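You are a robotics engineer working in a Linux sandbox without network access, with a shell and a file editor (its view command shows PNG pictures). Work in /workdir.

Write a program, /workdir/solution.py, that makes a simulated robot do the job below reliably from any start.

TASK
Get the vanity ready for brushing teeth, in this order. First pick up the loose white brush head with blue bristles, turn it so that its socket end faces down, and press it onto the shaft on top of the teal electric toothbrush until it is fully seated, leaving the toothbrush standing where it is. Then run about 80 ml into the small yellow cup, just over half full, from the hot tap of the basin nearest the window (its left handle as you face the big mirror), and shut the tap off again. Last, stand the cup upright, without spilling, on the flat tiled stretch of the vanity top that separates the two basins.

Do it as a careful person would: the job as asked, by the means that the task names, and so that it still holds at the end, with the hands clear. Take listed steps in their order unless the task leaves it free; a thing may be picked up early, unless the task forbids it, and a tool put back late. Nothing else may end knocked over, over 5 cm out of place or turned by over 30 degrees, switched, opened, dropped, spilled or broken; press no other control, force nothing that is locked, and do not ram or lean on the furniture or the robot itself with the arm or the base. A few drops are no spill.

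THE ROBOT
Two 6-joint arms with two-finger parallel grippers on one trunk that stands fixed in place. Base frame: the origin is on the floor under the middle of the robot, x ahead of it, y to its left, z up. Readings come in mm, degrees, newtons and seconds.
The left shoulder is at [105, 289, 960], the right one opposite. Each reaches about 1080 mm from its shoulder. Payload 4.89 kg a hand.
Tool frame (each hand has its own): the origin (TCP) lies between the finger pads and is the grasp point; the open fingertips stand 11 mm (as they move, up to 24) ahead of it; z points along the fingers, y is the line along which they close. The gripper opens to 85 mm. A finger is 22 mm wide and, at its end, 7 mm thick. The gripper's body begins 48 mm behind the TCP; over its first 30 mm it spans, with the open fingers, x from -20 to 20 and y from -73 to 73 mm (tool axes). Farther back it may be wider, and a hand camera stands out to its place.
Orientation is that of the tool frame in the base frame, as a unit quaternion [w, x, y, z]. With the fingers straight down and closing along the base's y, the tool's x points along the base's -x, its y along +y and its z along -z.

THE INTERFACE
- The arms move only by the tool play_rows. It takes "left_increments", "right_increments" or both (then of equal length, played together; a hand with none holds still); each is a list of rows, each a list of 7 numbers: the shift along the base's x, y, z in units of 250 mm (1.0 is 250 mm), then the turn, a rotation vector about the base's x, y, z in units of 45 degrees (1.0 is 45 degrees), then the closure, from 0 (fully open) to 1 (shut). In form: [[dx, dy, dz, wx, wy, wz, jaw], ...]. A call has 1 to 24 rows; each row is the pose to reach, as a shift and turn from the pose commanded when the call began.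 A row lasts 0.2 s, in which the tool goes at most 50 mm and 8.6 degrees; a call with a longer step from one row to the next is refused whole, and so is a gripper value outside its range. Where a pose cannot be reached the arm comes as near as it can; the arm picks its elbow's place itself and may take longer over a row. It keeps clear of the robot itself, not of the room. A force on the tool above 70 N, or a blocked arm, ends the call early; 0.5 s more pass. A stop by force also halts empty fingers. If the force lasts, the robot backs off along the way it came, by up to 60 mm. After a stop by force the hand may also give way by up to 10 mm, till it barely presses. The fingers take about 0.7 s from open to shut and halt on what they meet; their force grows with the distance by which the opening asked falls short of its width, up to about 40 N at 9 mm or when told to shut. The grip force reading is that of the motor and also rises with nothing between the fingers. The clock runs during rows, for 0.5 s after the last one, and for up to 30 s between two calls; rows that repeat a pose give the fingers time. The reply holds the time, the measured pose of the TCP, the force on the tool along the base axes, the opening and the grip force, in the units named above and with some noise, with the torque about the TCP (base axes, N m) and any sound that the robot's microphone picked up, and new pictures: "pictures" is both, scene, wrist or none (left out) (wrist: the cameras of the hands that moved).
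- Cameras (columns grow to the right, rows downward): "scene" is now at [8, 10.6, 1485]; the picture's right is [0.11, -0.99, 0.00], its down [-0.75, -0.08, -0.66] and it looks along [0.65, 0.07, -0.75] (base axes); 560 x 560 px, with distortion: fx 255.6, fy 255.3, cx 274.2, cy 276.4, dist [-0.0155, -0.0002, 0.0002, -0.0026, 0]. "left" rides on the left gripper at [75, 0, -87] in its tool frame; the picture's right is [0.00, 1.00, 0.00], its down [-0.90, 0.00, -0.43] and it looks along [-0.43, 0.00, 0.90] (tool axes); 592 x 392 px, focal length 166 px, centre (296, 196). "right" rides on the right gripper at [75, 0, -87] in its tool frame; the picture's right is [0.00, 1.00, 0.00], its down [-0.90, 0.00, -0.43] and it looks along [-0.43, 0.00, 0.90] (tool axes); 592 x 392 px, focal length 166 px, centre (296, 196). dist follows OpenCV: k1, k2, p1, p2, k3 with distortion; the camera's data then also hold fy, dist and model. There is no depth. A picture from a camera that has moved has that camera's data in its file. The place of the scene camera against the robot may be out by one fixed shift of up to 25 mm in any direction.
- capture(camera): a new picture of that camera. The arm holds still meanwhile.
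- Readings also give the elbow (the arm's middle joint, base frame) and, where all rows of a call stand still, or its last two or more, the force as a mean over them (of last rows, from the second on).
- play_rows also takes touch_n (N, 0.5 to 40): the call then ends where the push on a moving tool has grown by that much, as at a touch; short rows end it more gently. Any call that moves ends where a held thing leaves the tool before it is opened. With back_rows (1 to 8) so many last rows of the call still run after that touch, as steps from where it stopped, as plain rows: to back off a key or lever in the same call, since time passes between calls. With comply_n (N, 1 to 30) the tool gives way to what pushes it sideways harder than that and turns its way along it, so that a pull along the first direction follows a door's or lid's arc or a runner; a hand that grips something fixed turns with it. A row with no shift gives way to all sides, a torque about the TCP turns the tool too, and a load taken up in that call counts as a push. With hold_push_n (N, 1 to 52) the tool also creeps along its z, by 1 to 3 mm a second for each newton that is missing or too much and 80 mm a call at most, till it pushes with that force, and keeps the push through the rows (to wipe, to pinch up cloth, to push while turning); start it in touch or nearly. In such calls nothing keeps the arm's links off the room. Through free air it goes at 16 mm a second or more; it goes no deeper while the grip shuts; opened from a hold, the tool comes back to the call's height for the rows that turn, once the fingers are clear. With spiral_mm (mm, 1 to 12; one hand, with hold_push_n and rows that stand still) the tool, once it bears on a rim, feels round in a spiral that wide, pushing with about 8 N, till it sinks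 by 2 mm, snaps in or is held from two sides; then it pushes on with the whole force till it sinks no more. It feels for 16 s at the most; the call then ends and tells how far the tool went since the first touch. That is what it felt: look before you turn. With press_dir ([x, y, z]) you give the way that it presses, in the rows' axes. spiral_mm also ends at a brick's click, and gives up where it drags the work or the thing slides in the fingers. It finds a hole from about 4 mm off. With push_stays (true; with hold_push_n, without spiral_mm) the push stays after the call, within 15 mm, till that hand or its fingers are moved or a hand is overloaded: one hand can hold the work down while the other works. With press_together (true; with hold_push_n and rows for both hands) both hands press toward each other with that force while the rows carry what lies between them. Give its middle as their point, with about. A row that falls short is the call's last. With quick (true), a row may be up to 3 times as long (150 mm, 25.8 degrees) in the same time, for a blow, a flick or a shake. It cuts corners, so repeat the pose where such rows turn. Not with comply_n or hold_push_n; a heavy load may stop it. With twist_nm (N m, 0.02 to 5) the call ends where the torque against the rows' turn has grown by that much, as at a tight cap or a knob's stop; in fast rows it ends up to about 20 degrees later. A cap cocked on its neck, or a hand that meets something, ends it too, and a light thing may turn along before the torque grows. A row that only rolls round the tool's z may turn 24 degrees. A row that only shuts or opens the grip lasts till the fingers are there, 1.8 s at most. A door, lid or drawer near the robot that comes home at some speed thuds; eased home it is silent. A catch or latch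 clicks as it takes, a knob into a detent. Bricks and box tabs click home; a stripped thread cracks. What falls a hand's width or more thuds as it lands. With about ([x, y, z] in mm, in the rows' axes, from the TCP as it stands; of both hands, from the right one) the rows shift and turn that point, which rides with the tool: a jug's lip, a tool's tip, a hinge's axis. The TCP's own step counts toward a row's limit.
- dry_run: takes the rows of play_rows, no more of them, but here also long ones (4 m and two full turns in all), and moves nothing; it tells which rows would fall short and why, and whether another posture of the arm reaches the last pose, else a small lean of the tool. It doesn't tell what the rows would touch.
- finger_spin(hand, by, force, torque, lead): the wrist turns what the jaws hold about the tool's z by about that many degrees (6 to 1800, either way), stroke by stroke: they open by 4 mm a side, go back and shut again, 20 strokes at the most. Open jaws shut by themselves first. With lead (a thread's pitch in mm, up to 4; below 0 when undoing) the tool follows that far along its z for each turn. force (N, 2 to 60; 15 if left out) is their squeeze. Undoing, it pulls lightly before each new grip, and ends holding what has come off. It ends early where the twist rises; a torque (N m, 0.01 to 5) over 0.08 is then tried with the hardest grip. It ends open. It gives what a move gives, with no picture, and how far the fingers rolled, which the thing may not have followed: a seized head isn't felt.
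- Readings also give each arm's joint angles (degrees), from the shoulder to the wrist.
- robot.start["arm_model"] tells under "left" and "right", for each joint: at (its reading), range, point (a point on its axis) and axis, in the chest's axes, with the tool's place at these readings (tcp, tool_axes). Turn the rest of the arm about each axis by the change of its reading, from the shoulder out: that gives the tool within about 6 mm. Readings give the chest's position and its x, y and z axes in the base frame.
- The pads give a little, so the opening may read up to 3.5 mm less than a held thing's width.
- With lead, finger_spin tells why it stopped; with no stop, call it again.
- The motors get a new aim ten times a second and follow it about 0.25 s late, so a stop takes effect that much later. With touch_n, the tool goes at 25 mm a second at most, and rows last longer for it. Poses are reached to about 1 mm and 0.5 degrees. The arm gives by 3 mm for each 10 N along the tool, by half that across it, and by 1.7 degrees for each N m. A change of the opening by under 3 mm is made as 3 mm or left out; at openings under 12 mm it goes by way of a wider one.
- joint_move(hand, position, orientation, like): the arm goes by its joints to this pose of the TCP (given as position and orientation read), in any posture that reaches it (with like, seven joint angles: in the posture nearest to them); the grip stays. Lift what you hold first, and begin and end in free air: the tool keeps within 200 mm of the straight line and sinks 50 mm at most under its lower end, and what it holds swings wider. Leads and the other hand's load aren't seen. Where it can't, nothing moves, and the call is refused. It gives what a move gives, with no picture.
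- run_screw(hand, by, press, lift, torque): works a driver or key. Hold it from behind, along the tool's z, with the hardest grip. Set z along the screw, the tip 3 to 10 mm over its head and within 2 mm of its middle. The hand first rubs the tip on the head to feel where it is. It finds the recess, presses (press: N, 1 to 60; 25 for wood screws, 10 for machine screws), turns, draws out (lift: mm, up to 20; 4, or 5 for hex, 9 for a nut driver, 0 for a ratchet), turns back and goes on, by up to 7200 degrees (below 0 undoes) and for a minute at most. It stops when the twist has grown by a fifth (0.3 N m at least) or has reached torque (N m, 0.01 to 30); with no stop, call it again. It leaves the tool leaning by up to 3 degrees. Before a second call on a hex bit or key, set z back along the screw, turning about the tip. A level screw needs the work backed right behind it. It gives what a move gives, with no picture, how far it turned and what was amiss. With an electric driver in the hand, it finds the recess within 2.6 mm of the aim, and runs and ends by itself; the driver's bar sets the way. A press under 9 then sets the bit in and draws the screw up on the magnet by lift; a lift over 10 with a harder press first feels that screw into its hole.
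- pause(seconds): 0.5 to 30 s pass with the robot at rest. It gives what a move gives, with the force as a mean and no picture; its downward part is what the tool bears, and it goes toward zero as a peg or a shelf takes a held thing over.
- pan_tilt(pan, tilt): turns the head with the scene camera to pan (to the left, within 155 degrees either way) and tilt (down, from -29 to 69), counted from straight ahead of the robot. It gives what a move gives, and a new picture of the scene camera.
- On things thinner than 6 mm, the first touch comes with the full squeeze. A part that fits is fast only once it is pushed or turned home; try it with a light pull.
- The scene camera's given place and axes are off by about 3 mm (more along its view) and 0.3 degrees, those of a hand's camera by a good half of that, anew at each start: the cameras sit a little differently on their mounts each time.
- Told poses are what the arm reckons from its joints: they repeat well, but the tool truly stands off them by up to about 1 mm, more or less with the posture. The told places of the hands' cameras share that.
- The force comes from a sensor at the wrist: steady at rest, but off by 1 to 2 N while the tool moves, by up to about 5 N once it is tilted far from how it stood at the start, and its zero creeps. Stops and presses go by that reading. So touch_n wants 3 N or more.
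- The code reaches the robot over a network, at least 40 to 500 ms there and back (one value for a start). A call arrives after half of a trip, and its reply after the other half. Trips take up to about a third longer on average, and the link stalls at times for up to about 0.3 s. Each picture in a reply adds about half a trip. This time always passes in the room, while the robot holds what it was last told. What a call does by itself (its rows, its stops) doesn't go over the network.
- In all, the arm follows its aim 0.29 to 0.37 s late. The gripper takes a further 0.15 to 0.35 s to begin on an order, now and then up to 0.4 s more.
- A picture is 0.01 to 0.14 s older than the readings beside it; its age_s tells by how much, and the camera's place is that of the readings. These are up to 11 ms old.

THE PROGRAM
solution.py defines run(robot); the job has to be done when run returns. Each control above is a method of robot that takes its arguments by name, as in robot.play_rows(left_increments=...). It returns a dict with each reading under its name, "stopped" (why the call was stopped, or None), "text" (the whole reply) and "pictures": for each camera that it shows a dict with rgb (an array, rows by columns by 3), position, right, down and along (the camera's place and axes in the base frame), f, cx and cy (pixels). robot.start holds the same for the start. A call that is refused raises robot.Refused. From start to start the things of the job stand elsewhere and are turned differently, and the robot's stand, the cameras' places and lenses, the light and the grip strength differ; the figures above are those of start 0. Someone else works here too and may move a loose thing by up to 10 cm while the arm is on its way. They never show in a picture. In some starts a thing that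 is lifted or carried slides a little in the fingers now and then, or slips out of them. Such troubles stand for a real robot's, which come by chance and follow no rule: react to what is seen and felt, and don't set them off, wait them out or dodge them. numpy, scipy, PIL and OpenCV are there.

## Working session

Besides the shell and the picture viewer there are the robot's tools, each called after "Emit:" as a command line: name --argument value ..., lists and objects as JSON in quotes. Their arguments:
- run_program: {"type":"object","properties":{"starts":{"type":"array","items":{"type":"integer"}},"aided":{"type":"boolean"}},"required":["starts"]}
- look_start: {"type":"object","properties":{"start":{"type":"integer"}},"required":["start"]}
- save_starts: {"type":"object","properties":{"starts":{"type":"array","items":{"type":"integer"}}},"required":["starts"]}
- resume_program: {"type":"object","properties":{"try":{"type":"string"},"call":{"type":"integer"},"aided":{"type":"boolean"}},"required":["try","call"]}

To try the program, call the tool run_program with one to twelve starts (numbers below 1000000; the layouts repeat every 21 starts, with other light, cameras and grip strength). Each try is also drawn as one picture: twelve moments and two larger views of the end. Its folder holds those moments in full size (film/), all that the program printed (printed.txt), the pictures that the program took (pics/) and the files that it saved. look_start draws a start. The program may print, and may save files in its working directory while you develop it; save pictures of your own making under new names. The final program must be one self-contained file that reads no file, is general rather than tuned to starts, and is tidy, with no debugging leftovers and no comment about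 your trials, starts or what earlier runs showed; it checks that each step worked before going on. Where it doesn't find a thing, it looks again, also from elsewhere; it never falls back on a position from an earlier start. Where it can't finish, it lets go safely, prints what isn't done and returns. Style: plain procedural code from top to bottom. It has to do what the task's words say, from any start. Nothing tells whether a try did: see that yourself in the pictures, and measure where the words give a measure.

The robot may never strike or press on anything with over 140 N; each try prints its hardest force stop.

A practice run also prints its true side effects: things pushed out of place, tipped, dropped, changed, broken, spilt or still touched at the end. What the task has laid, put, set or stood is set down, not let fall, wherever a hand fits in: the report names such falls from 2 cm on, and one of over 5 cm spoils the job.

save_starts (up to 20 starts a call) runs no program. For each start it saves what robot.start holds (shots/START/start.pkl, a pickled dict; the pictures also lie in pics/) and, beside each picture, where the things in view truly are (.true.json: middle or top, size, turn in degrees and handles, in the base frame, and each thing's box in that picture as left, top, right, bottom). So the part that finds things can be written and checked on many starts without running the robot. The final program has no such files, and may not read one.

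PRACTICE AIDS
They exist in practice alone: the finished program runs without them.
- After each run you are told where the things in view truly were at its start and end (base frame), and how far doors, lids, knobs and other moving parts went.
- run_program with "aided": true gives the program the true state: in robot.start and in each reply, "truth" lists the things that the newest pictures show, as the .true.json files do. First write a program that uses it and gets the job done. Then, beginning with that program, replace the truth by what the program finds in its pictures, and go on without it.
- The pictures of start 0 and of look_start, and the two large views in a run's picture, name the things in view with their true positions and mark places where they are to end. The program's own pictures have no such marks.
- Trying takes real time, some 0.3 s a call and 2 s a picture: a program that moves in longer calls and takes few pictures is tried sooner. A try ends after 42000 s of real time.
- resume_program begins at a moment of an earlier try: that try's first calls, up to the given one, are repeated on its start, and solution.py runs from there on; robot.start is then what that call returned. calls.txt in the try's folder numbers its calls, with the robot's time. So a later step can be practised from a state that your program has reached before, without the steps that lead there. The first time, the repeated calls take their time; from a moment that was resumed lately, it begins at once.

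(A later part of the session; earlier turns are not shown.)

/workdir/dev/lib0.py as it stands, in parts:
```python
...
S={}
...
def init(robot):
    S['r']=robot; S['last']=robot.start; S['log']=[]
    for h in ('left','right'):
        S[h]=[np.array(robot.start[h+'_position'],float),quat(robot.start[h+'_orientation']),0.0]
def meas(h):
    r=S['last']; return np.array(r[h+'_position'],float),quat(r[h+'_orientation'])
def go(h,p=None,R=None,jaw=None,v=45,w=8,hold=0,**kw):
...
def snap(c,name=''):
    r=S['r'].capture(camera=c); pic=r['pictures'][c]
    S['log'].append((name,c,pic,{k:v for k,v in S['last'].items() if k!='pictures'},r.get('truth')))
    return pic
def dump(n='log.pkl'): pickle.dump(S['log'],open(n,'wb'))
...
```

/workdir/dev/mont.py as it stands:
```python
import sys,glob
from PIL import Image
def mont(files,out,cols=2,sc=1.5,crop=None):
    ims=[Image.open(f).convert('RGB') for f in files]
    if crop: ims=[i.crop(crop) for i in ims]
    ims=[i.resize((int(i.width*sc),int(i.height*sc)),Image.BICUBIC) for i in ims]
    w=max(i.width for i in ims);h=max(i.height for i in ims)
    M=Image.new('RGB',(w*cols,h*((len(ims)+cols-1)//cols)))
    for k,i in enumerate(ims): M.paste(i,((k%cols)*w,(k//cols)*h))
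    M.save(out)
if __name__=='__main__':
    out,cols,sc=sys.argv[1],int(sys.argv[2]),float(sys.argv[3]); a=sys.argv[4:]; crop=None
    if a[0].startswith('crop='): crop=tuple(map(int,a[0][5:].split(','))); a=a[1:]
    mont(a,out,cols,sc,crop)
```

View /workdir/pics/a.png

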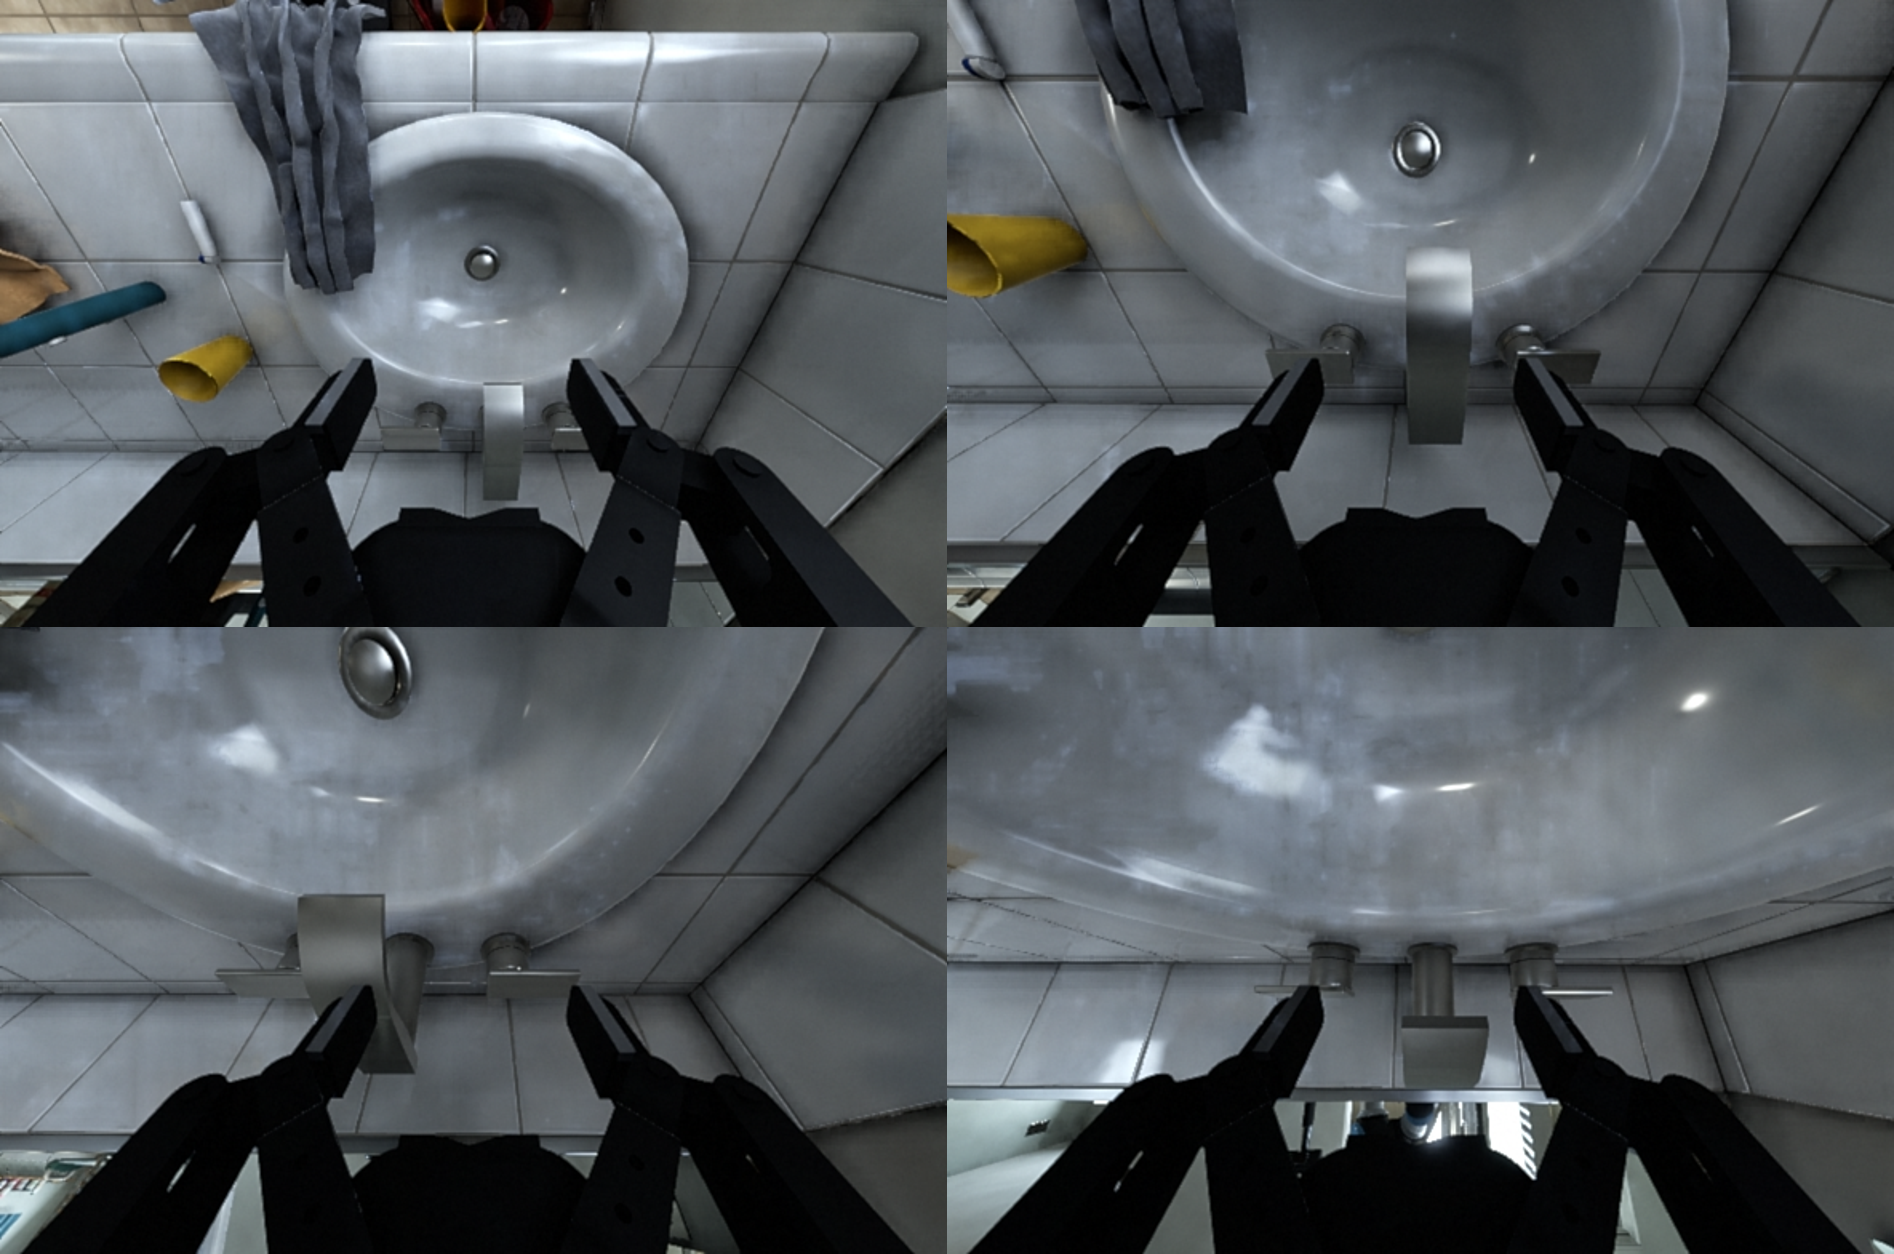

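View /workdir/pics/b.png

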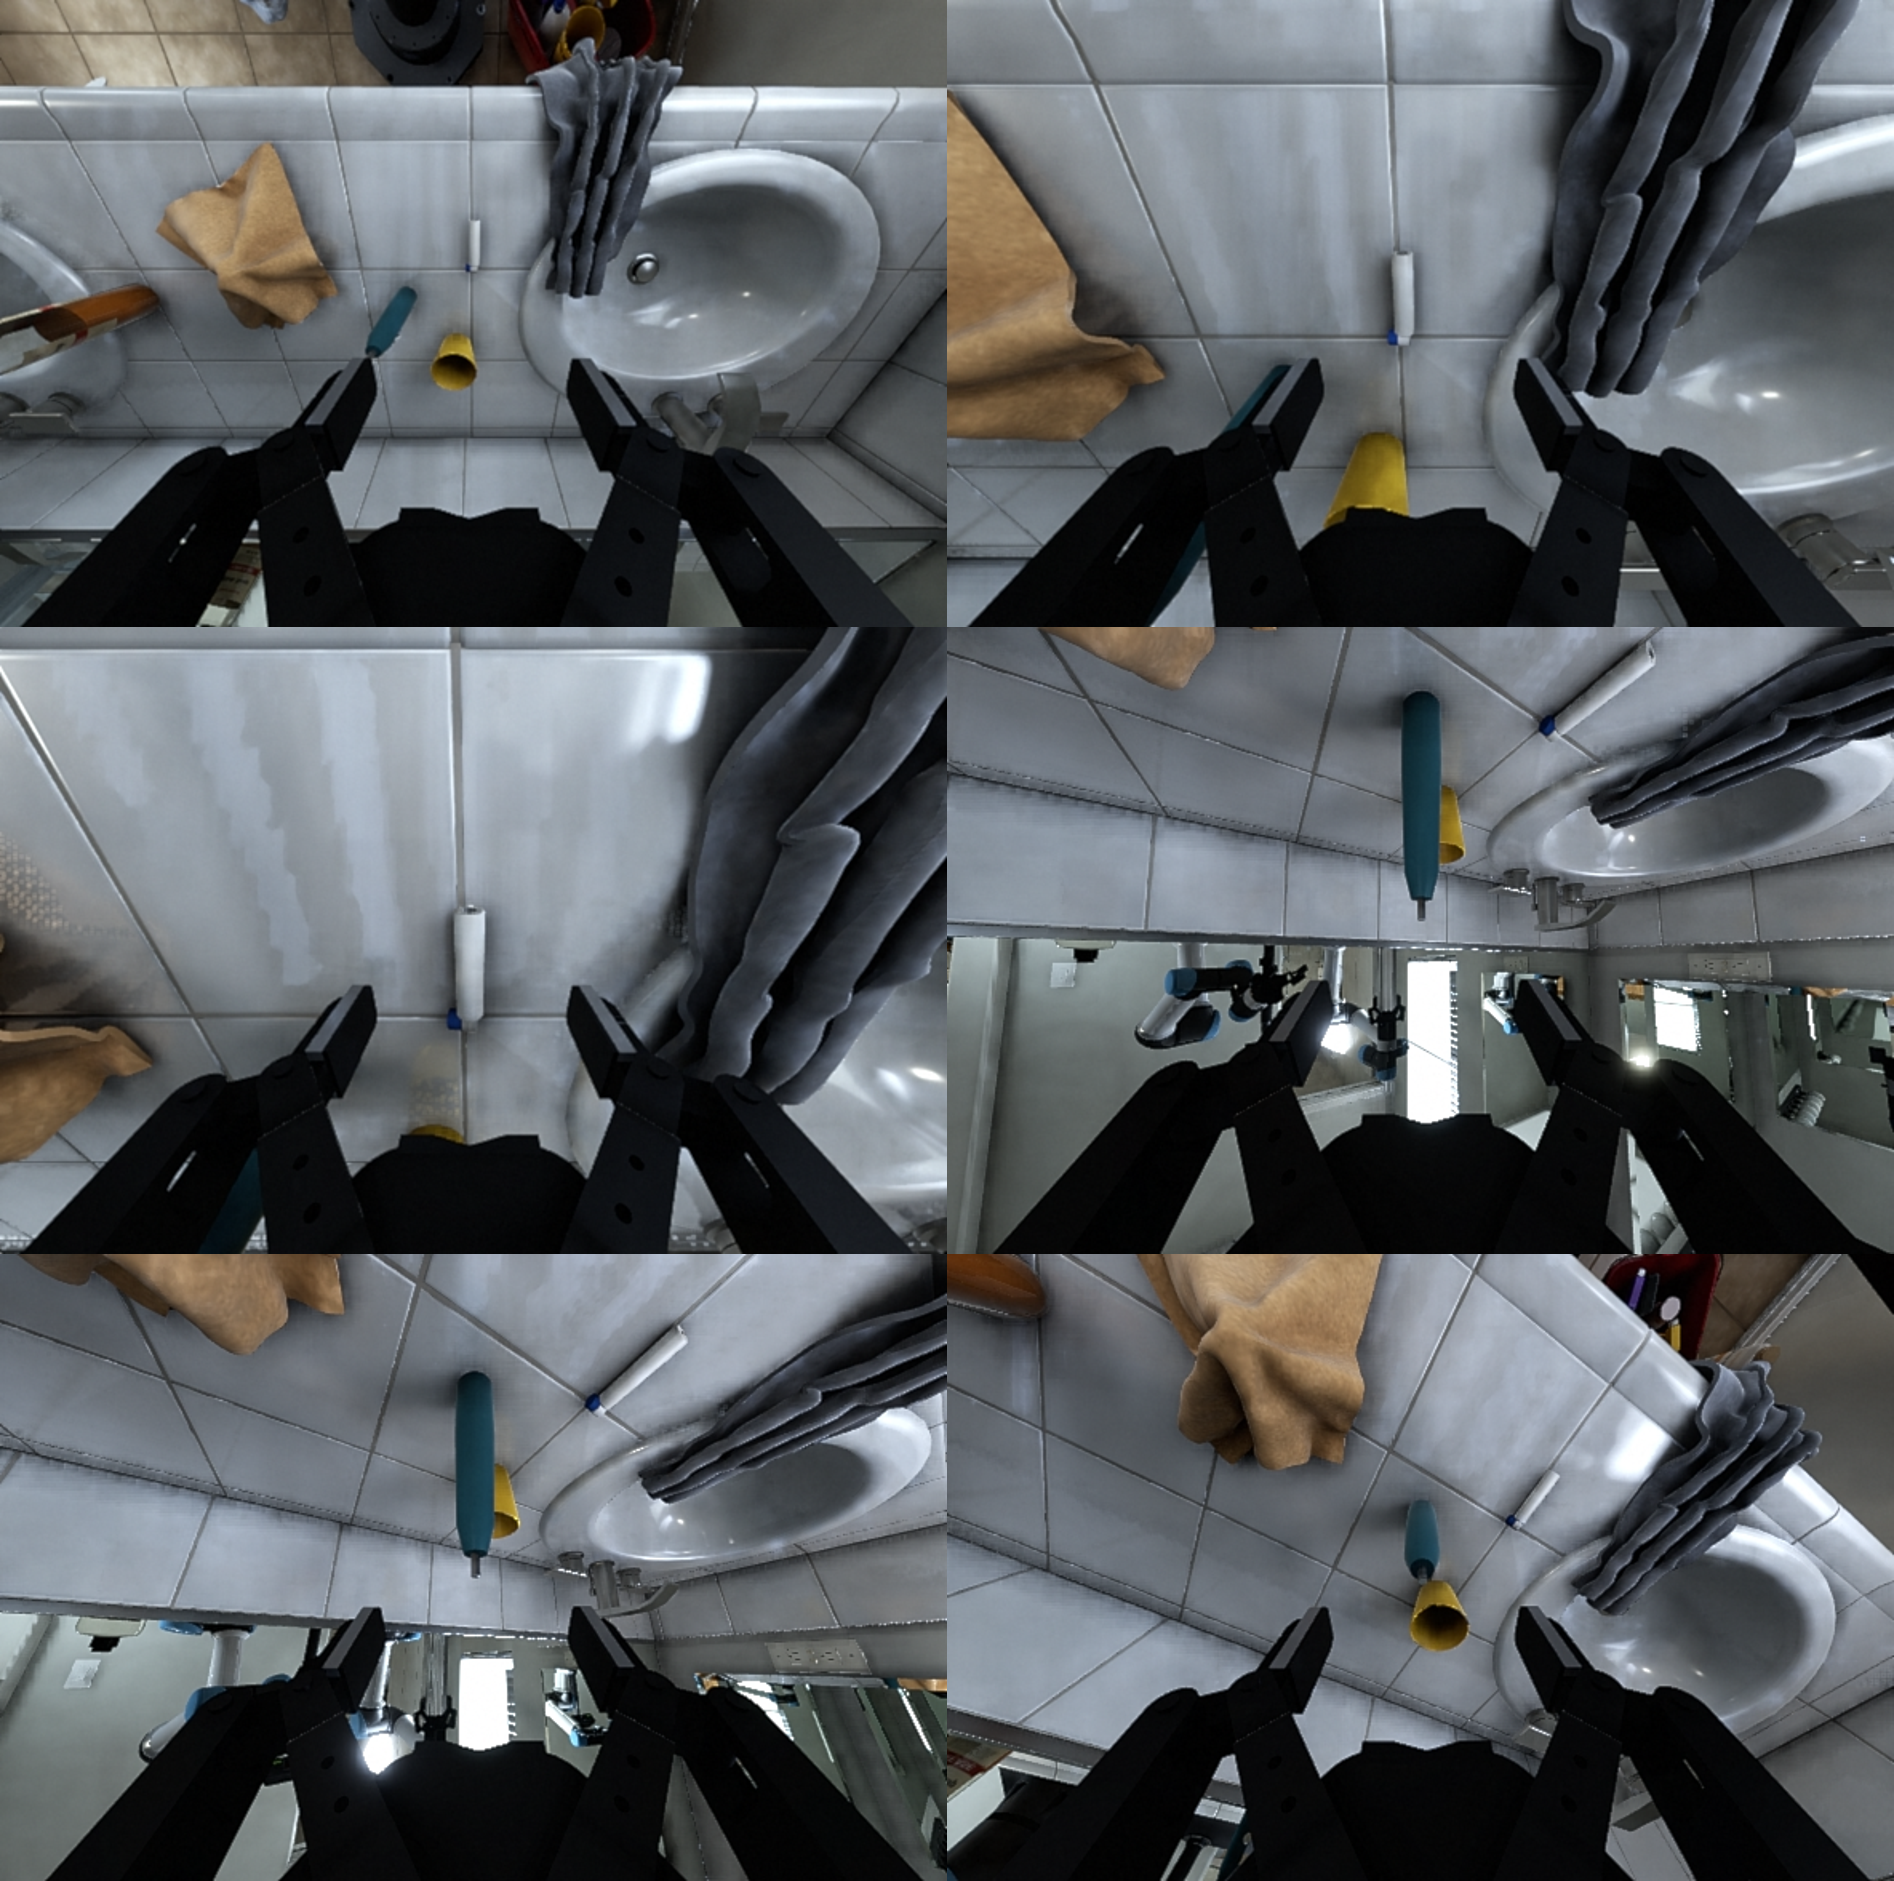

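```bash
cd /workdir; p=runs/004_start0/pics; python3 - <<'E'
from PIL import Image
p='runs/004_start0/pics/'
L=[('020_left',(244,160,344,260)),('026_right',(360,0,460,100)),('029_right',(246,130,346,230)),('026_right',(246,110,346,210)),('006_left',(330,180,430,280)),('009_left',(280,170,380,270))]
M=Image.new('RGB',(1800,1200))
for k,(f,c) in enumerate(L): M.paste(Image.open(p+f+'.png').crop(c).resize((600,600),Image.BICUBIC),((k%3)*600,(k//3)*600))
M.save('pics/a.png')
E
cat > dev/kin.py <<'E'
import numpy as np,pickle
from scipy.spatial.transform import Rotation as Rot
from scipy.optimize import least_squares
D=pickle.load(open('/workdir/shots/0/start.pkl','rb'))
AM=D['arm_model']; CH=np.array([0,0,960.])
def fk(h,q,full=False):
    m=AM[h]; R=np.eye(3); t=np.zeros(3); pts=[]; axs=[]
    for i in range(7):
        a=np.array(m['axis'][i]); p=np.array(m['point'][i])
        pts.append(R@p+t+CH); axs.append(R@a)
        Ri=Rot.from_rotvec(a*np.radians(q[i]-m['at'][i])).as_matrix()
        t=R@(p-Ri@p)+t; R=R@Ri
    P=R@np.array(m['tcp'])+t+CH; RT=R@np.array(m['tool_axes']).T
    return (P,RT,np.array(pts),np.array(axs)) if full else (P,RT)
IDX=[0,1,3,4,5,6]
def ik(h,p,R,q0):
    q=np.array(q0,float); rg=np.array(AM[h]['range'])
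    for it in range(60):
        P,RT,pts,axs=fk(h,q,True)
        e=np.r_[p-P,300*Rot.from_matrix(R@RT.T).as_rotvec()]
        if np.linalg.norm(e)<0.1: break
        J=np.array([np.r_[np.cross(axs[i],P-pts[i]),300*axs[i]] for i in IDX]).T
        dq=np.degrees(np.linalg.solve(J.T@J+25*np.eye(6),J.T@e))
        dq*=min(1,15/np.abs(dq).max())
        q[IDX]+=dq; q=np.clip(q,rg[:,0],rg[:,1])
    return q,np.linalg.norm(e)
def rv(v): return Rot.from_rotvec(np.radians(v)).as_matrix()
DOWN=np.diag([-1.,1,-1])
def ori(yaw=0,pitch=0,roll=0): return rv([0,0,yaw])@rv([0,-pitch,0])@DOWN@rv([0,0,roll])
def track(h,poses,q=None):
    q=np.array(AM[h]['at']) if q is None else q
    p0,R0=fk(h,q); worst=0; m5=180
    for p,R in poses:
        p=np.array(p,float); a=Rot.from_matrix(R@R0.T).as_rotvec(); n=int(max(np.linalg.norm(p-p0)/40,np.linalg.norm(a)/0.12))+1
        for i in range(1,n+1):
            q,e=ik(h,p0+(p-p0)*i/n,Rot.from_rotvec(a*i/n).as_matrix()@R0,q); worst=max(worst,e); m5=min(m5,abs(np.sin(np.radians(q[5])))*57.3)
        p0,R0=p,R
    return q,worst,m5
if __name__=='__main__':
    np.set_printoptions(precision=0,suppress=True,linewidth=150)
    L=pickle.load(open('/workdir/runs/004_start0/log.pkl','rb'))
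    for n,c,pic,r,t in L:
        if c=='scene':continue
        P,R,pts,ax=fk(c,r[c+'_joint angles'],True)
        print(n,c,r[c+'_joint angles'],P-r[c+'_position'],r[c+'_force'],r[c+'_moment'],pts[3:].ravel())
    print(L[-1][3]['text'])
E
python3 dev/kin.py
```

```text
basin left [-21.1, 10.8, 0.0, 77.2, 87.8, 90.0, -21.1] [ 1.  1. -1.] [-0.3, 0.2, 0.1] [-0.06, -0.04, 0.0] [ 137.  442. 1378.  502.  583. 1391.  548.  465. 1391.  641.  501. 1291.]
tap left [-18.1, 35.1, 0.0, 49.8, 84.9, 90.0, -18.1] [ 0.  1. -0.] [-0.1, 0.2, -0.3] [-0.03, -0.01, -0.01] [ 294.  489. 1308.  666.  611. 1343.  705.  490. 1343.  800.  521. 1243.]
hot left [-27.4, 23.9, 0.0, 79.6, 121.5, 80.8, -26.1] [ 0. -0.  1.] [-0.9, 0.0, -0.3] [0.0, -0.13, -0.01] [ 216.  493. 1349.  555.  668. 1257.  613.  556. 1257.  732.  599. 1194.]
spout left [-26.1, 18.2, 0.0, 113.1, 173.1, 71.8, -19.0] [ 0. -0. -0.] [-1.1, 0.4, -0.6] [-0.02, -0.15, -0.05] [ 182.  472. 1364.  447.  602. 1105.  503.  488. 1105.  640.  520. 1101.]
over left [10.0, 14.0, 0.0, 65.7, 79.5, 90.2, 10.0] [ 0. -0. -0.] [-0.1, 0.7, -0.2] [-0.11, -0.02, 0.01] [ 160.  395. 1372.  540.  328. 1442.  518.  203. 1442.  616.  186. 1342.]
head left [8.6, 14.9, 0.0, 92.7, 107.4, 90.0, 8.6] [ 0.  0. -1.] [-0.1, -0.1, 0.2] [0.02, -0.01, 0.0] [ 167.  397. 1371.  536.  341. 1252.  517.  215. 1252.  616.  200. 1152.]
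head2 left [9.6, 18.4, 0.0, 97.4, 115.6, 90.0, 9.6] [ 0. -0. -0.] [0.0, -0.3, -0.4] [0.04, 0.0, 0.01] [ 191.  391. 1363.  539.  332. 1193.  518.  207. 1193.  616.  190. 1092.]
tb right [29.2, 16.8, 0.0, 104.2, 180.8, 89.2, -0.5] [-0. -0. -0.] [1.4, 0.4, 2.2] [-0.16, 0.34, 0.03] [ 164. -354. 1367.  457. -190. 1165.  395.  -79. 1165.  514.  -11. 1201.]
tb2 right [29.2, 19.8, 0.0, 90.8, 155.5, 89.4, -0.6] [ 0. -0.  1.] [0.2, 0.4, 2.1] [-0.12, 0.21, -0.03] [ 182. -344. 1360.  502. -165. 1222.  441.  -54. 1222.  563.   16. 1222.]
tb3 right [29.5, 52.1, 0.0, 15.2, 67.3, 90.1, -0.4] [ 0. -1.  0.] [-0.3, 0.2, 0.6] [-0.01, -0.03, -0.02] [ 348. -249. 1221.  663.  -71. 1372.  601.   40. 1372.  688.   89. 1272.]
time: 31.9
left_position: [500.4, 400.4, 1250.5]
left_orientation: [-0.001, 0.0, 1.0, 0.0]
left_force: [0.5, 0.1, -0.3]
left_moment: [-0.02, 0.06, 0.0]
left_gripper_width: 85.2
left_finger_force: 0.1
left_joint angles: [-15.1, -7.5, 0.0, 81.0, 73.4, 90.1, -15.2]
left_elbow: [8.1, 399.0, 1380.9]
right_position: [687.9, 89.4, 1130.2]
right_orientation: [0.0, -0.258, 0.966, -0.001]
right_force: [-0.3, 0.2, 0.6]
right_moment: [-0.01, -0.03, -0.02]
right_gripper_width: 85.2
right_finger_force: 0.0
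right_joint angles: [29.5, 52.1, 0.0, 15.2, 67.3, 90.1, -0.4]
right_elbow: [349.2, -248.8, 1221.2]
right joints allow a turn about the tool's z of: [170.0, -170.0]
chest position: [0.0, 0.2, 959.9]
chest axes: [[1.0, 0.0, 0.0], [0.0, 1.0, -0.0001], [0.0, 0.0001, 1.0]]
head pan, tilt: [6.5, 48.8]
```

View /workdir/pics/a.png

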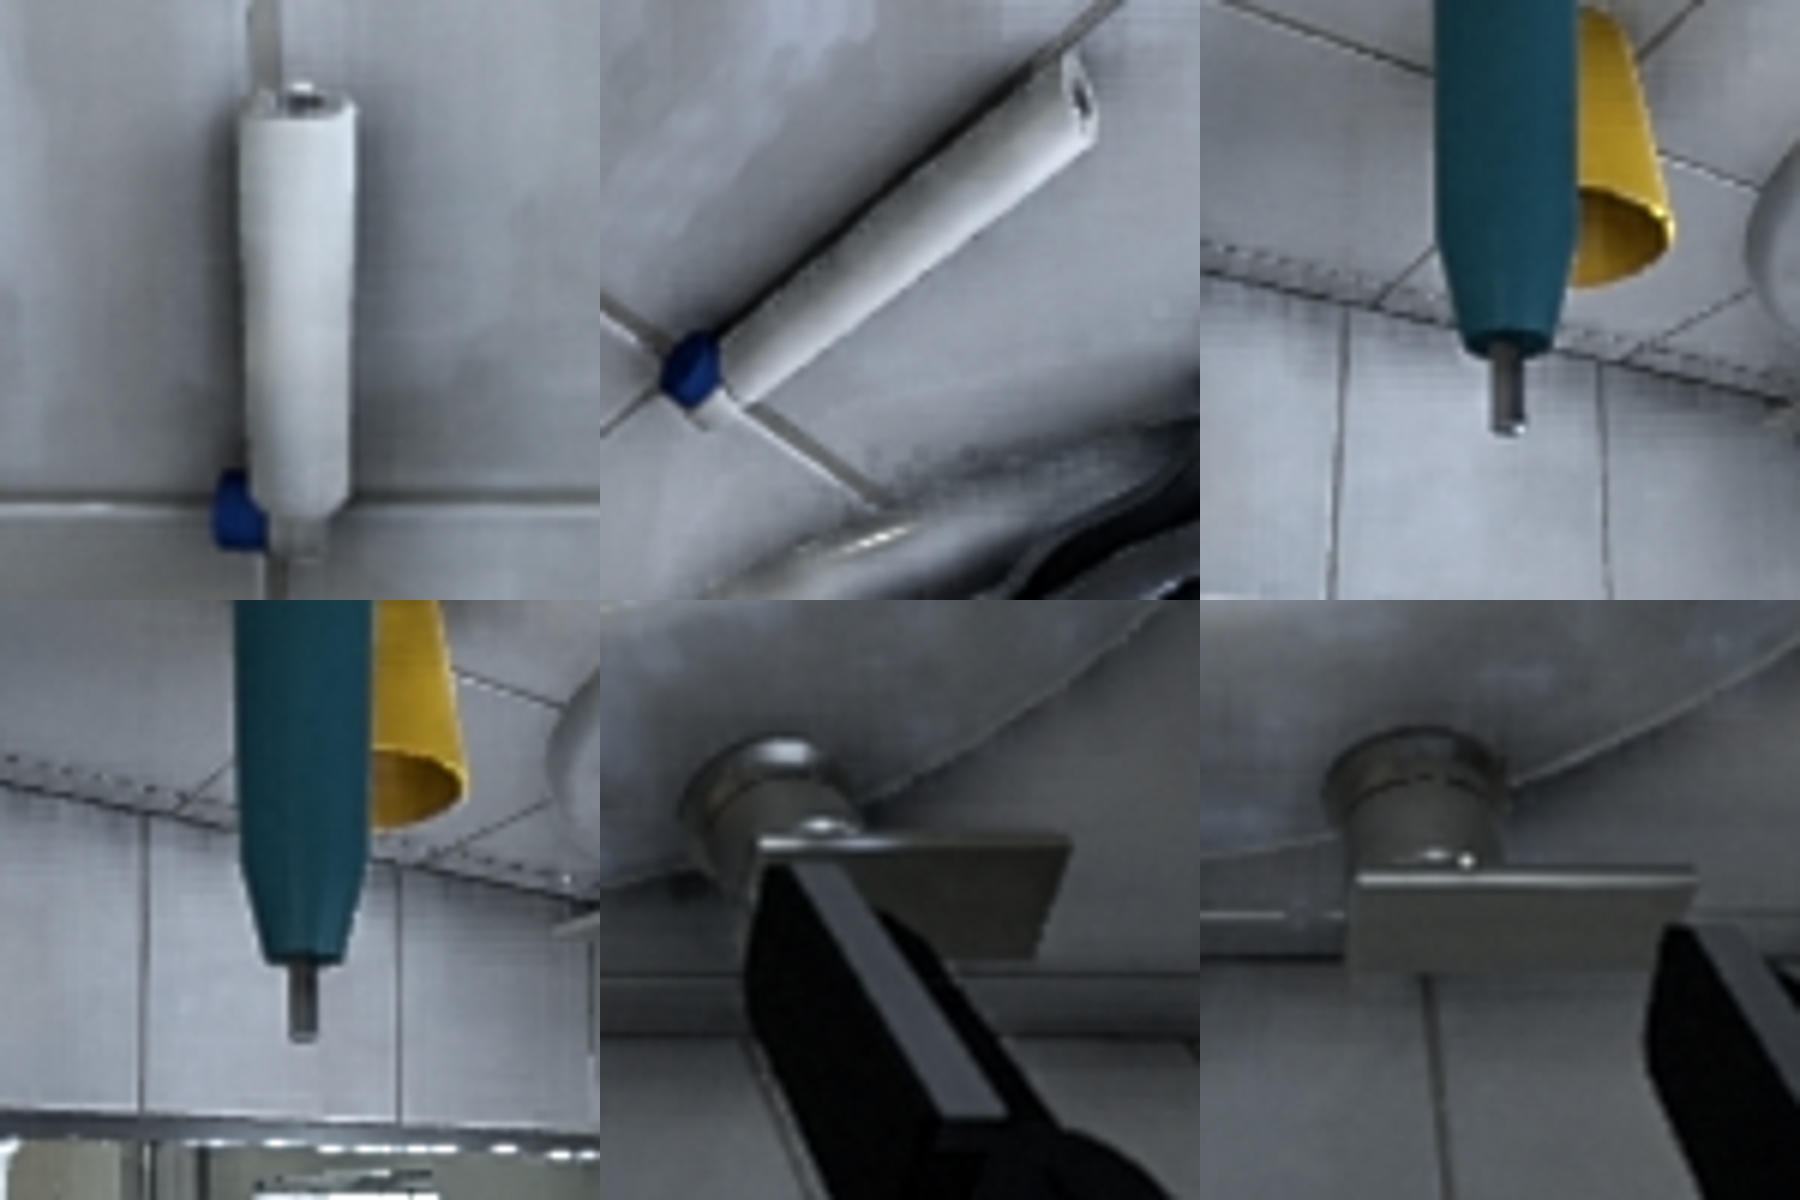

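```bash
cd /workdir; cat > dev/geo.py <<'E'
import numpy as np,json,cv2
from PIL import Image
def load(f):
    f=f.replace('.png',''); c=json.load(open(f+'.json')); c={k:(np.array(v) if isinstance(v,list) else v) for k,v in c.items()}; c['rgb']=np.array(Image.open(f+'.png').convert('RGB')); return c
def ray(c,u,v):
    if 'dist' in c:
        K=np.array([[c['f'],0,c['cx']],[0,c['fy'],c['cy']],[0,0,1]]); x,y=cv2.undistortPoints(np.array([[[u,v]]],float),K,c['dist'])[0,0]
    else: x,y=(u-c['cx'])/c['f'],(v-c['cy'])/c['f']
    d=c['along']+x*c['right']+y*c['down']; return d/np.linalg.norm(d)
def tri(*obs):
    A=np.zeros((3,3));b=np.zeros(3)
    for c,u,v in obs:
        d=ray(c,u,v);M=np.eye(3)-np.outer(d,d);A+=M;b+=M@c['position']
    p=np.linalg.solve(A,b); return p.round(1),[round(float(np.linalg.norm(np.cross(ray(c,u,v),p-c['position']))),1) for c,u,v in obs]
def onz(c,u,v,z):
    d=ray(c,u,v); return (c['position']+d*(z-c['position'][2])/d[2]).round(1)
def proj(c,P):
    q=np.asarray(P,float)-c['position']; z=q@c['along']; x=q@c['right']/z; y=q@c['down']/z
    if 'dist' in c:
        k1,k2,p1,p2,k3=c['dist']; r=x*x+y*y; s=1+k1*r+k2*r*r+k3*r**3
        x,y=x*s+2*p1*x*y+p2*(r+2*x*x),y*s+p1*(r+2*y*y)+2*p2*x*y
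    return np.stack([c['cx']+c['f']*x,c['cy']+c.get('fy',c['f'])*y],-1)
E
python3 - <<'E'
import sys; sys.path.insert(0,'dev')
from geo import *
p='runs/004_start0/pics/'
a,b,c,d=[load(p+n+'_left') for n in ['003','006','009','011']]
print('spout front R',tri((a,484/1.6,384/1.6),(b,287,156.5),(c,187,168.5),(d,284.5,244)))
print('spout front L',tri((a,523/1.6,384/1.6),(b,328,156.5),(c,240,168),(d,338,244)))
print('lever front outer',tri((b,330+1072/6-100,180+(843-600)/6),(c,280+(1698-1200)/6,170+(878-600)/6),(d,(1612-947)/1.6,(990-627)/1.6)))
print('lever front inner',tri((b,330+758/6-100,180+(843-600)/6),(c,280+(1358-1200)/6,170+(878-600)/6)))
print('lever back outer',onz(c,280+(1690-1200)/6,170+(972-600)/6,971))
print('drain',tri((a,482/1.6,263/1.6),(b,(1416-947)/1.6,148/1.6),(c,375/1.6,(670-627)/1.6)))
print('rim', [onz(a,u/1.6,v/1.6,915) for u,v in [(480,113),(688,260),(284,280)]], [onz(a,u/1.6,v/1.6,925) for u,v in [(480,157),(645,270),(480,382)]])
print('backsplash',onz(b,(1380-947)/1.6,404/1.6,913),onz(b,(1698-947)/1.6,404/1.6,913))
E
```

```text
spout front R (array([ 763.8,  511.7, 1002.5]), [1.5, 0.9, 2.4, 1.4])
spout front L (array([ 764. ,  555.8, 1002.2]), [1.1, 1.8, 2.4, 1.1])
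lever front outer (array([871.2, 697.8, 970.5]), [0.6, 0.8, 0.4])
lever front inner (array([870.8, 615.7, 971. ]), [0.5, 0.5])
lever back outer [911.7 706.3 971. ]
drain (array([680.6, 516.4, 794.4]), [0.8, 0.2, 0.8])
rim [array([499.2, 508.1, 915. ]), array([646.2, 764.7, 915. ]), array([671.3, 261.3, 915. ])] [array([537.7, 508.2, 925. ]), array([655.9, 708.7, 925. ]), array([826.5, 511. , 925. ])]
backsplash [994.  466.1 913. ] [994.7 903.9 913. ]
```

```bash
cd /workdir; cat > dev/e2.py <<'E'
def run(robot):
    np.set_printoptions(precision=1,suppress=True)
    init(robot)
    go('right',[560,150,1200],ori(55,40))
    R=ori(0,30)
    go('left',[640,533,1100],R,jaw=1); snap('right','see hand')
    go('left',[700,533,930])
    for x,y in [(700,533),(725,533),(745,533),(760,533),(775,533),(790,533),(805,533),(775,508),(775,558)]:
        p=np.array([x,y,900.])-24*R[:,2]
        go('left',p)
        r=go('left',p-[0,0,130],v=6,touch_n=4)
        print('probe',x,y,meas('left')[0]+24*R[:,2],r['left_force'])
        go('left',p)
    go('left',[680,533,960])
    go('left',[680,600,1100],ori(0,30))
    go('left',[800,678,1080],ori(0,30,90),jaw=0.3); snap('left','pre'); snap('right','pre')
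    print(S['last']['text'])
    dump()
E
cat dev/lib0.py dev/e2.py > solution.py
```

```text
(no output)
```

Emit:
run_program --starts '[0]' --aided true

```text
start 0: the program ran to its end; ended at 68 s after 36 calls; force stops 0; side effects: none; picture: runs/005_start0/film.png
truly, at the start (base frame, mm): electric toothbrush middle [688.0, 89.0, 996.0], turned 119.0 degrees; rinse cup middle [775.0, 161.0, 948.0], turned 59.0 degrees; vanity top top [720.0, -60.0, 913.0], turned 0.0 degrees; grey cleaning cloth middle [529.0, 337.0, 926.0], its own corners [[425.0, 253.0, 867.0], [670.0, 289.0, 933.0], [667.0, 368.0, 895.0], [413.0, 414.0, 874.0]], 36% lying open; orange cleaning cloth middle [627.0, -101.0, 945.0], its own corners [[594.0, -234.0, 916.0], [742.0, -111.0, 916.0], [684.0, -11.0, 916.0], [494.0, -50.0, 916.0]], 57% lying open; dish soap bottle lid middle [694.0, -312.0, 1107.0], turned to -0.0 degrees (shut 0.0, open 150.0)
truly, at the end (base frame, mm): electric toothbrush middle [688.0, 89.0, 996.0], turned 119.0 degrees; rinse cup middle [775.0, 161.0, 948.0], turned 59.0 degrees; window side hot tap middle [888.0, 642.0, 959.0], turned to 0.0 degrees (shut 0.0, open 80.0); window side drain lift rod middle [921.0, 533.0, 973.0], slid to -0.0 (shut 0.0, open 24.0); worn toothbrush head middle [615.0, 187.0, 920.0], turned 90.0 degrees; window side cold tap middle [888.0, 424.0, 959.0], turned to 0.0 degrees (shut 0.0, open 80.0); grey cleaning cloth middle [529.0, 337.0, 926.0], its own corners [[425.0, 253.0, 867.0], [670.0, 289.0, 933.0], [667.0, 368.0, 895.0], [413.0, 414.0, 874.0]], 36% lying open; window side drain stopper middle [685.0, 515.0, 801.0], slid to 0.0 (shut 0.0, open 8.0); orange cleaning cloth middle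 [627.0, -101.0, 945.0], its own corners [[594.0, -234.0, 916.0], [742.0, -111.0, 916.0], [684.0, -11.0, 916.0], [494.0, -50.0, 916.0]], 57% lying open
truly, parts that move: dish soap bottle lid turns from 0 (shut) to 150 (open) degrees: -0 at the start, -0 to -0 on the way, -0 at the end; window side drain stopper slides from 0 (shut) to 8 (open) mm: 0 at the start, 0 to 0 on the way, 0 at the end; window side hot tap turns from 0 (shut) to 80 (open) degrees: 0 at the start, 0 to 0 on the way, 0 at the end; window side cold tap turns from 0 (shut) to 80 (open) degrees: 0 at the start, 0 to 0 on the way, 0 at the end; window side drain lift rod slides from 0 (shut) to 24 (open) mm: -0 at the start, -0 to -0 on the way, -0 at the end
-0.0001, 1.0]]
head pan, tilt: [6.5, 48.8]
hardest press of base, trunk or arm so far: 74 N
stops so far: 3
STOP left stopped in row 2 (left hand): the force on the tool changed by as much as was asked; the commanded pose now lies on the row's line, as far along as the tool got
probe 805 533 [801.8 531.8 904.4] [-3.5, -0.4, 0.2]
short left [793.  533.  920.8] [791.4 532.  926. ] time: 46.9
left_position: [791.4, 532.0, 926.0]
left_orientation: [0.317, 0.005, 0.949, 0.009]
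left_force: [-9.6, -3.2, 8.1]
left_moment: [0.13, -0.79, -0.06]
left_gripper_width: 0.0
left_finger_force: 23.2
left_joint angles: [-23.5, 29.9, 0.0, 103.0, 167.8, 77.0, -20.0]
left_elbow: [257.1, 497.9, 1328.0]
right_position: [559.1, 149.8, 1200.1]
right_orientation: [0.304, -0.434, 0.833, 0.156]
right_force: [1.6, 0.7, 2.1]
right_moment: [-0.22, 0.28, 0.08]
right_gripper_width: 85.2
right_finger_force: 0.1
right_joint angles: [34.4, 16.5, 0.0, 79.9, 134.6, 77.1, -16.2]
right_elbow: [156.0, -346.0, 1368.1]
left joints allow a turn about the tool's z of: [150.0, -190.0]
chest position: [-0.4, -0.2, 959.9]
chest axes: [[1.0, 0.0, 0.0005], [0.0, 1.0, 0.0002], [-0.0005, -0.0002, 1.0]]
head pan, tilt: [6.5, 48.8]
hardest press of base, trunk or arm so far: 74 N
stops so far: 3
STOP left stopped in row 15 (left hand): the arm was blocked (forearm on something outside); the commanded pose is now the measured one
probe 775 508 [775.7 511.8 844.3] [-0.9, 0.2, -1.1]
STOP left stopped in row 16 (left hand): the arm was blocked (forearm on something outside); the commanded pose is now the measured one
probe 775 558 [772.1 562.5 837. ] [-0.8, 0.1, -1.0]
time: 67.3
left_position: [799.8, 678.2, 1080.0]
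left_orientation: [0.183, 0.683, 0.683, 0.183]
left_force: [-1.1, 0.0, -0.9]
left_moment: [0.01, -0.19, 0.0]
left_gripper_width: 59.2
left_finger_force: 0.1
left_joint angles: [-34.2, 26.0, 0.0, 78.0, 129.6, 73.7, -120.5]
left_elbow: [218.1, 518.9, 1342.2]
right_position: [559.7, 150.3, 1199.8]
right_orientation: [0.304, -0.435, 0.833, 0.156]
right_force: [1.0, 0.9, 1.8]
right_moment: [-0.23, 0.2, 0.04]
right_gripper_width: 85.2
right_finger_force: 0.1
right_joint angles: [34.4, 16.5, 0.0, 79.9, 134.6, 77.1, -16.2]
right_elbow: [156.0, -346.0, 1367.9]
left joints allow a turn about the tool's z of: [50.0, -290.0]
chest position: [-0.0, 0.0, 959.9]
chest axes: [[1.0, 0.0, 0.0], [0.0, 1.0, 0.0], [0.0, 0.0, 1.0]]
head pan, tilt: [6.5, 48.8]
hardest press of base, trunk or arm so far: 75 N
stops so far: 5
```

```bash
cd /workdir; grep -E "^(probe|STOP|short)" runs/005_start0/printed.txt | cut -c1-160; ls runs/005_start0/pics/*.png; p=runs/005_start0/pics; python3 dev/mont.py pics/a.png 2 1.6 $(ls $p/*.png | grep -v 000_)
```

```text
STOP left stopped in row 13 (left hand): the force on the tool changed by as much as was asked; the commanded pose now lies on the row's line, as far along as t
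probe 700 533 [700.1 533.3 833.9] [-1.2, 0.6, -0.9]
STOP left stopped in row 20 (left hand): the arm was blocked (forearm on something outside); the commanded pose is now the measured one
probe 725 533 [727.7 534.5 813.4] [-1.0, -0.2, -0.7]
STOP left stopped in row 20 (left hand): the arm was blocked (forearm on something outside); the commanded pose is now the measured one
probe 745 533 [748.3 535.2 804.4] [-0.5, 0.5, -1.6]
short left [748.  533.  920.8] [748.4 533.6 917.6] time: 29.3
STOP left stopped in row 18 (left hand): the arm was blocked (forearm on something outside); the commanded pose is now the measured one
probe 760 533 [759.1 537.  823.9] [-0.5, -0.4, -1.1]
STOP left stopped in row 4 (left hand): the force on the tool changed by as much as was asked; the commanded pose now lies on the row's line, as far along as th
probe 775 533 [774.8 533.  885.8] [-1.3, 0.2, -0.7]
STOP left stopped in row 2 (left hand): the force on the tool changed by as much as was asked; the commanded pose now lies on the row's line, as far along as th
probe 790 533 [789.6 533.3 900.1] [-1.4, 0.1, -0.1]
short left [793.  533.  920.8] [788.9 532.2 926. ] time: 44.9
STOP left stopped in row 2 (left hand): the force on the tool changed by as much as was asked; the commanded pose now lies on the row's line, as far along as th
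probe 805 533 [801.8 531.8 904.4] [-3.5, -0.4, 0.2]
short left [793.  533.  920.8] [791.4 532.  926. ] time: 46.9
STOP left stopped in row 15 (left hand): the arm was blocked (forearm on something outside); the commanded pose is now the measured one
probe 775 508 [775.7 511.8 844.3] [-0.9, 0.2, -1.1]
STOP left stopped in row 16 (left hand): the arm was blocked (forearm on something outside); the commanded pose is now the measured one
probe 775 558 [772.1 562.5 837. ] [-0.8, 0.1, -1.0]
runs/005_start0/pics/000_left.png
runs/005_start0/pics/000_right.png
runs/005_start0/pics/000_scene.png
runs/005_start0/pics/004_right.png
runs/005_start0/pics/045_left.png
runs/005_start0/pics/046_right.png
```

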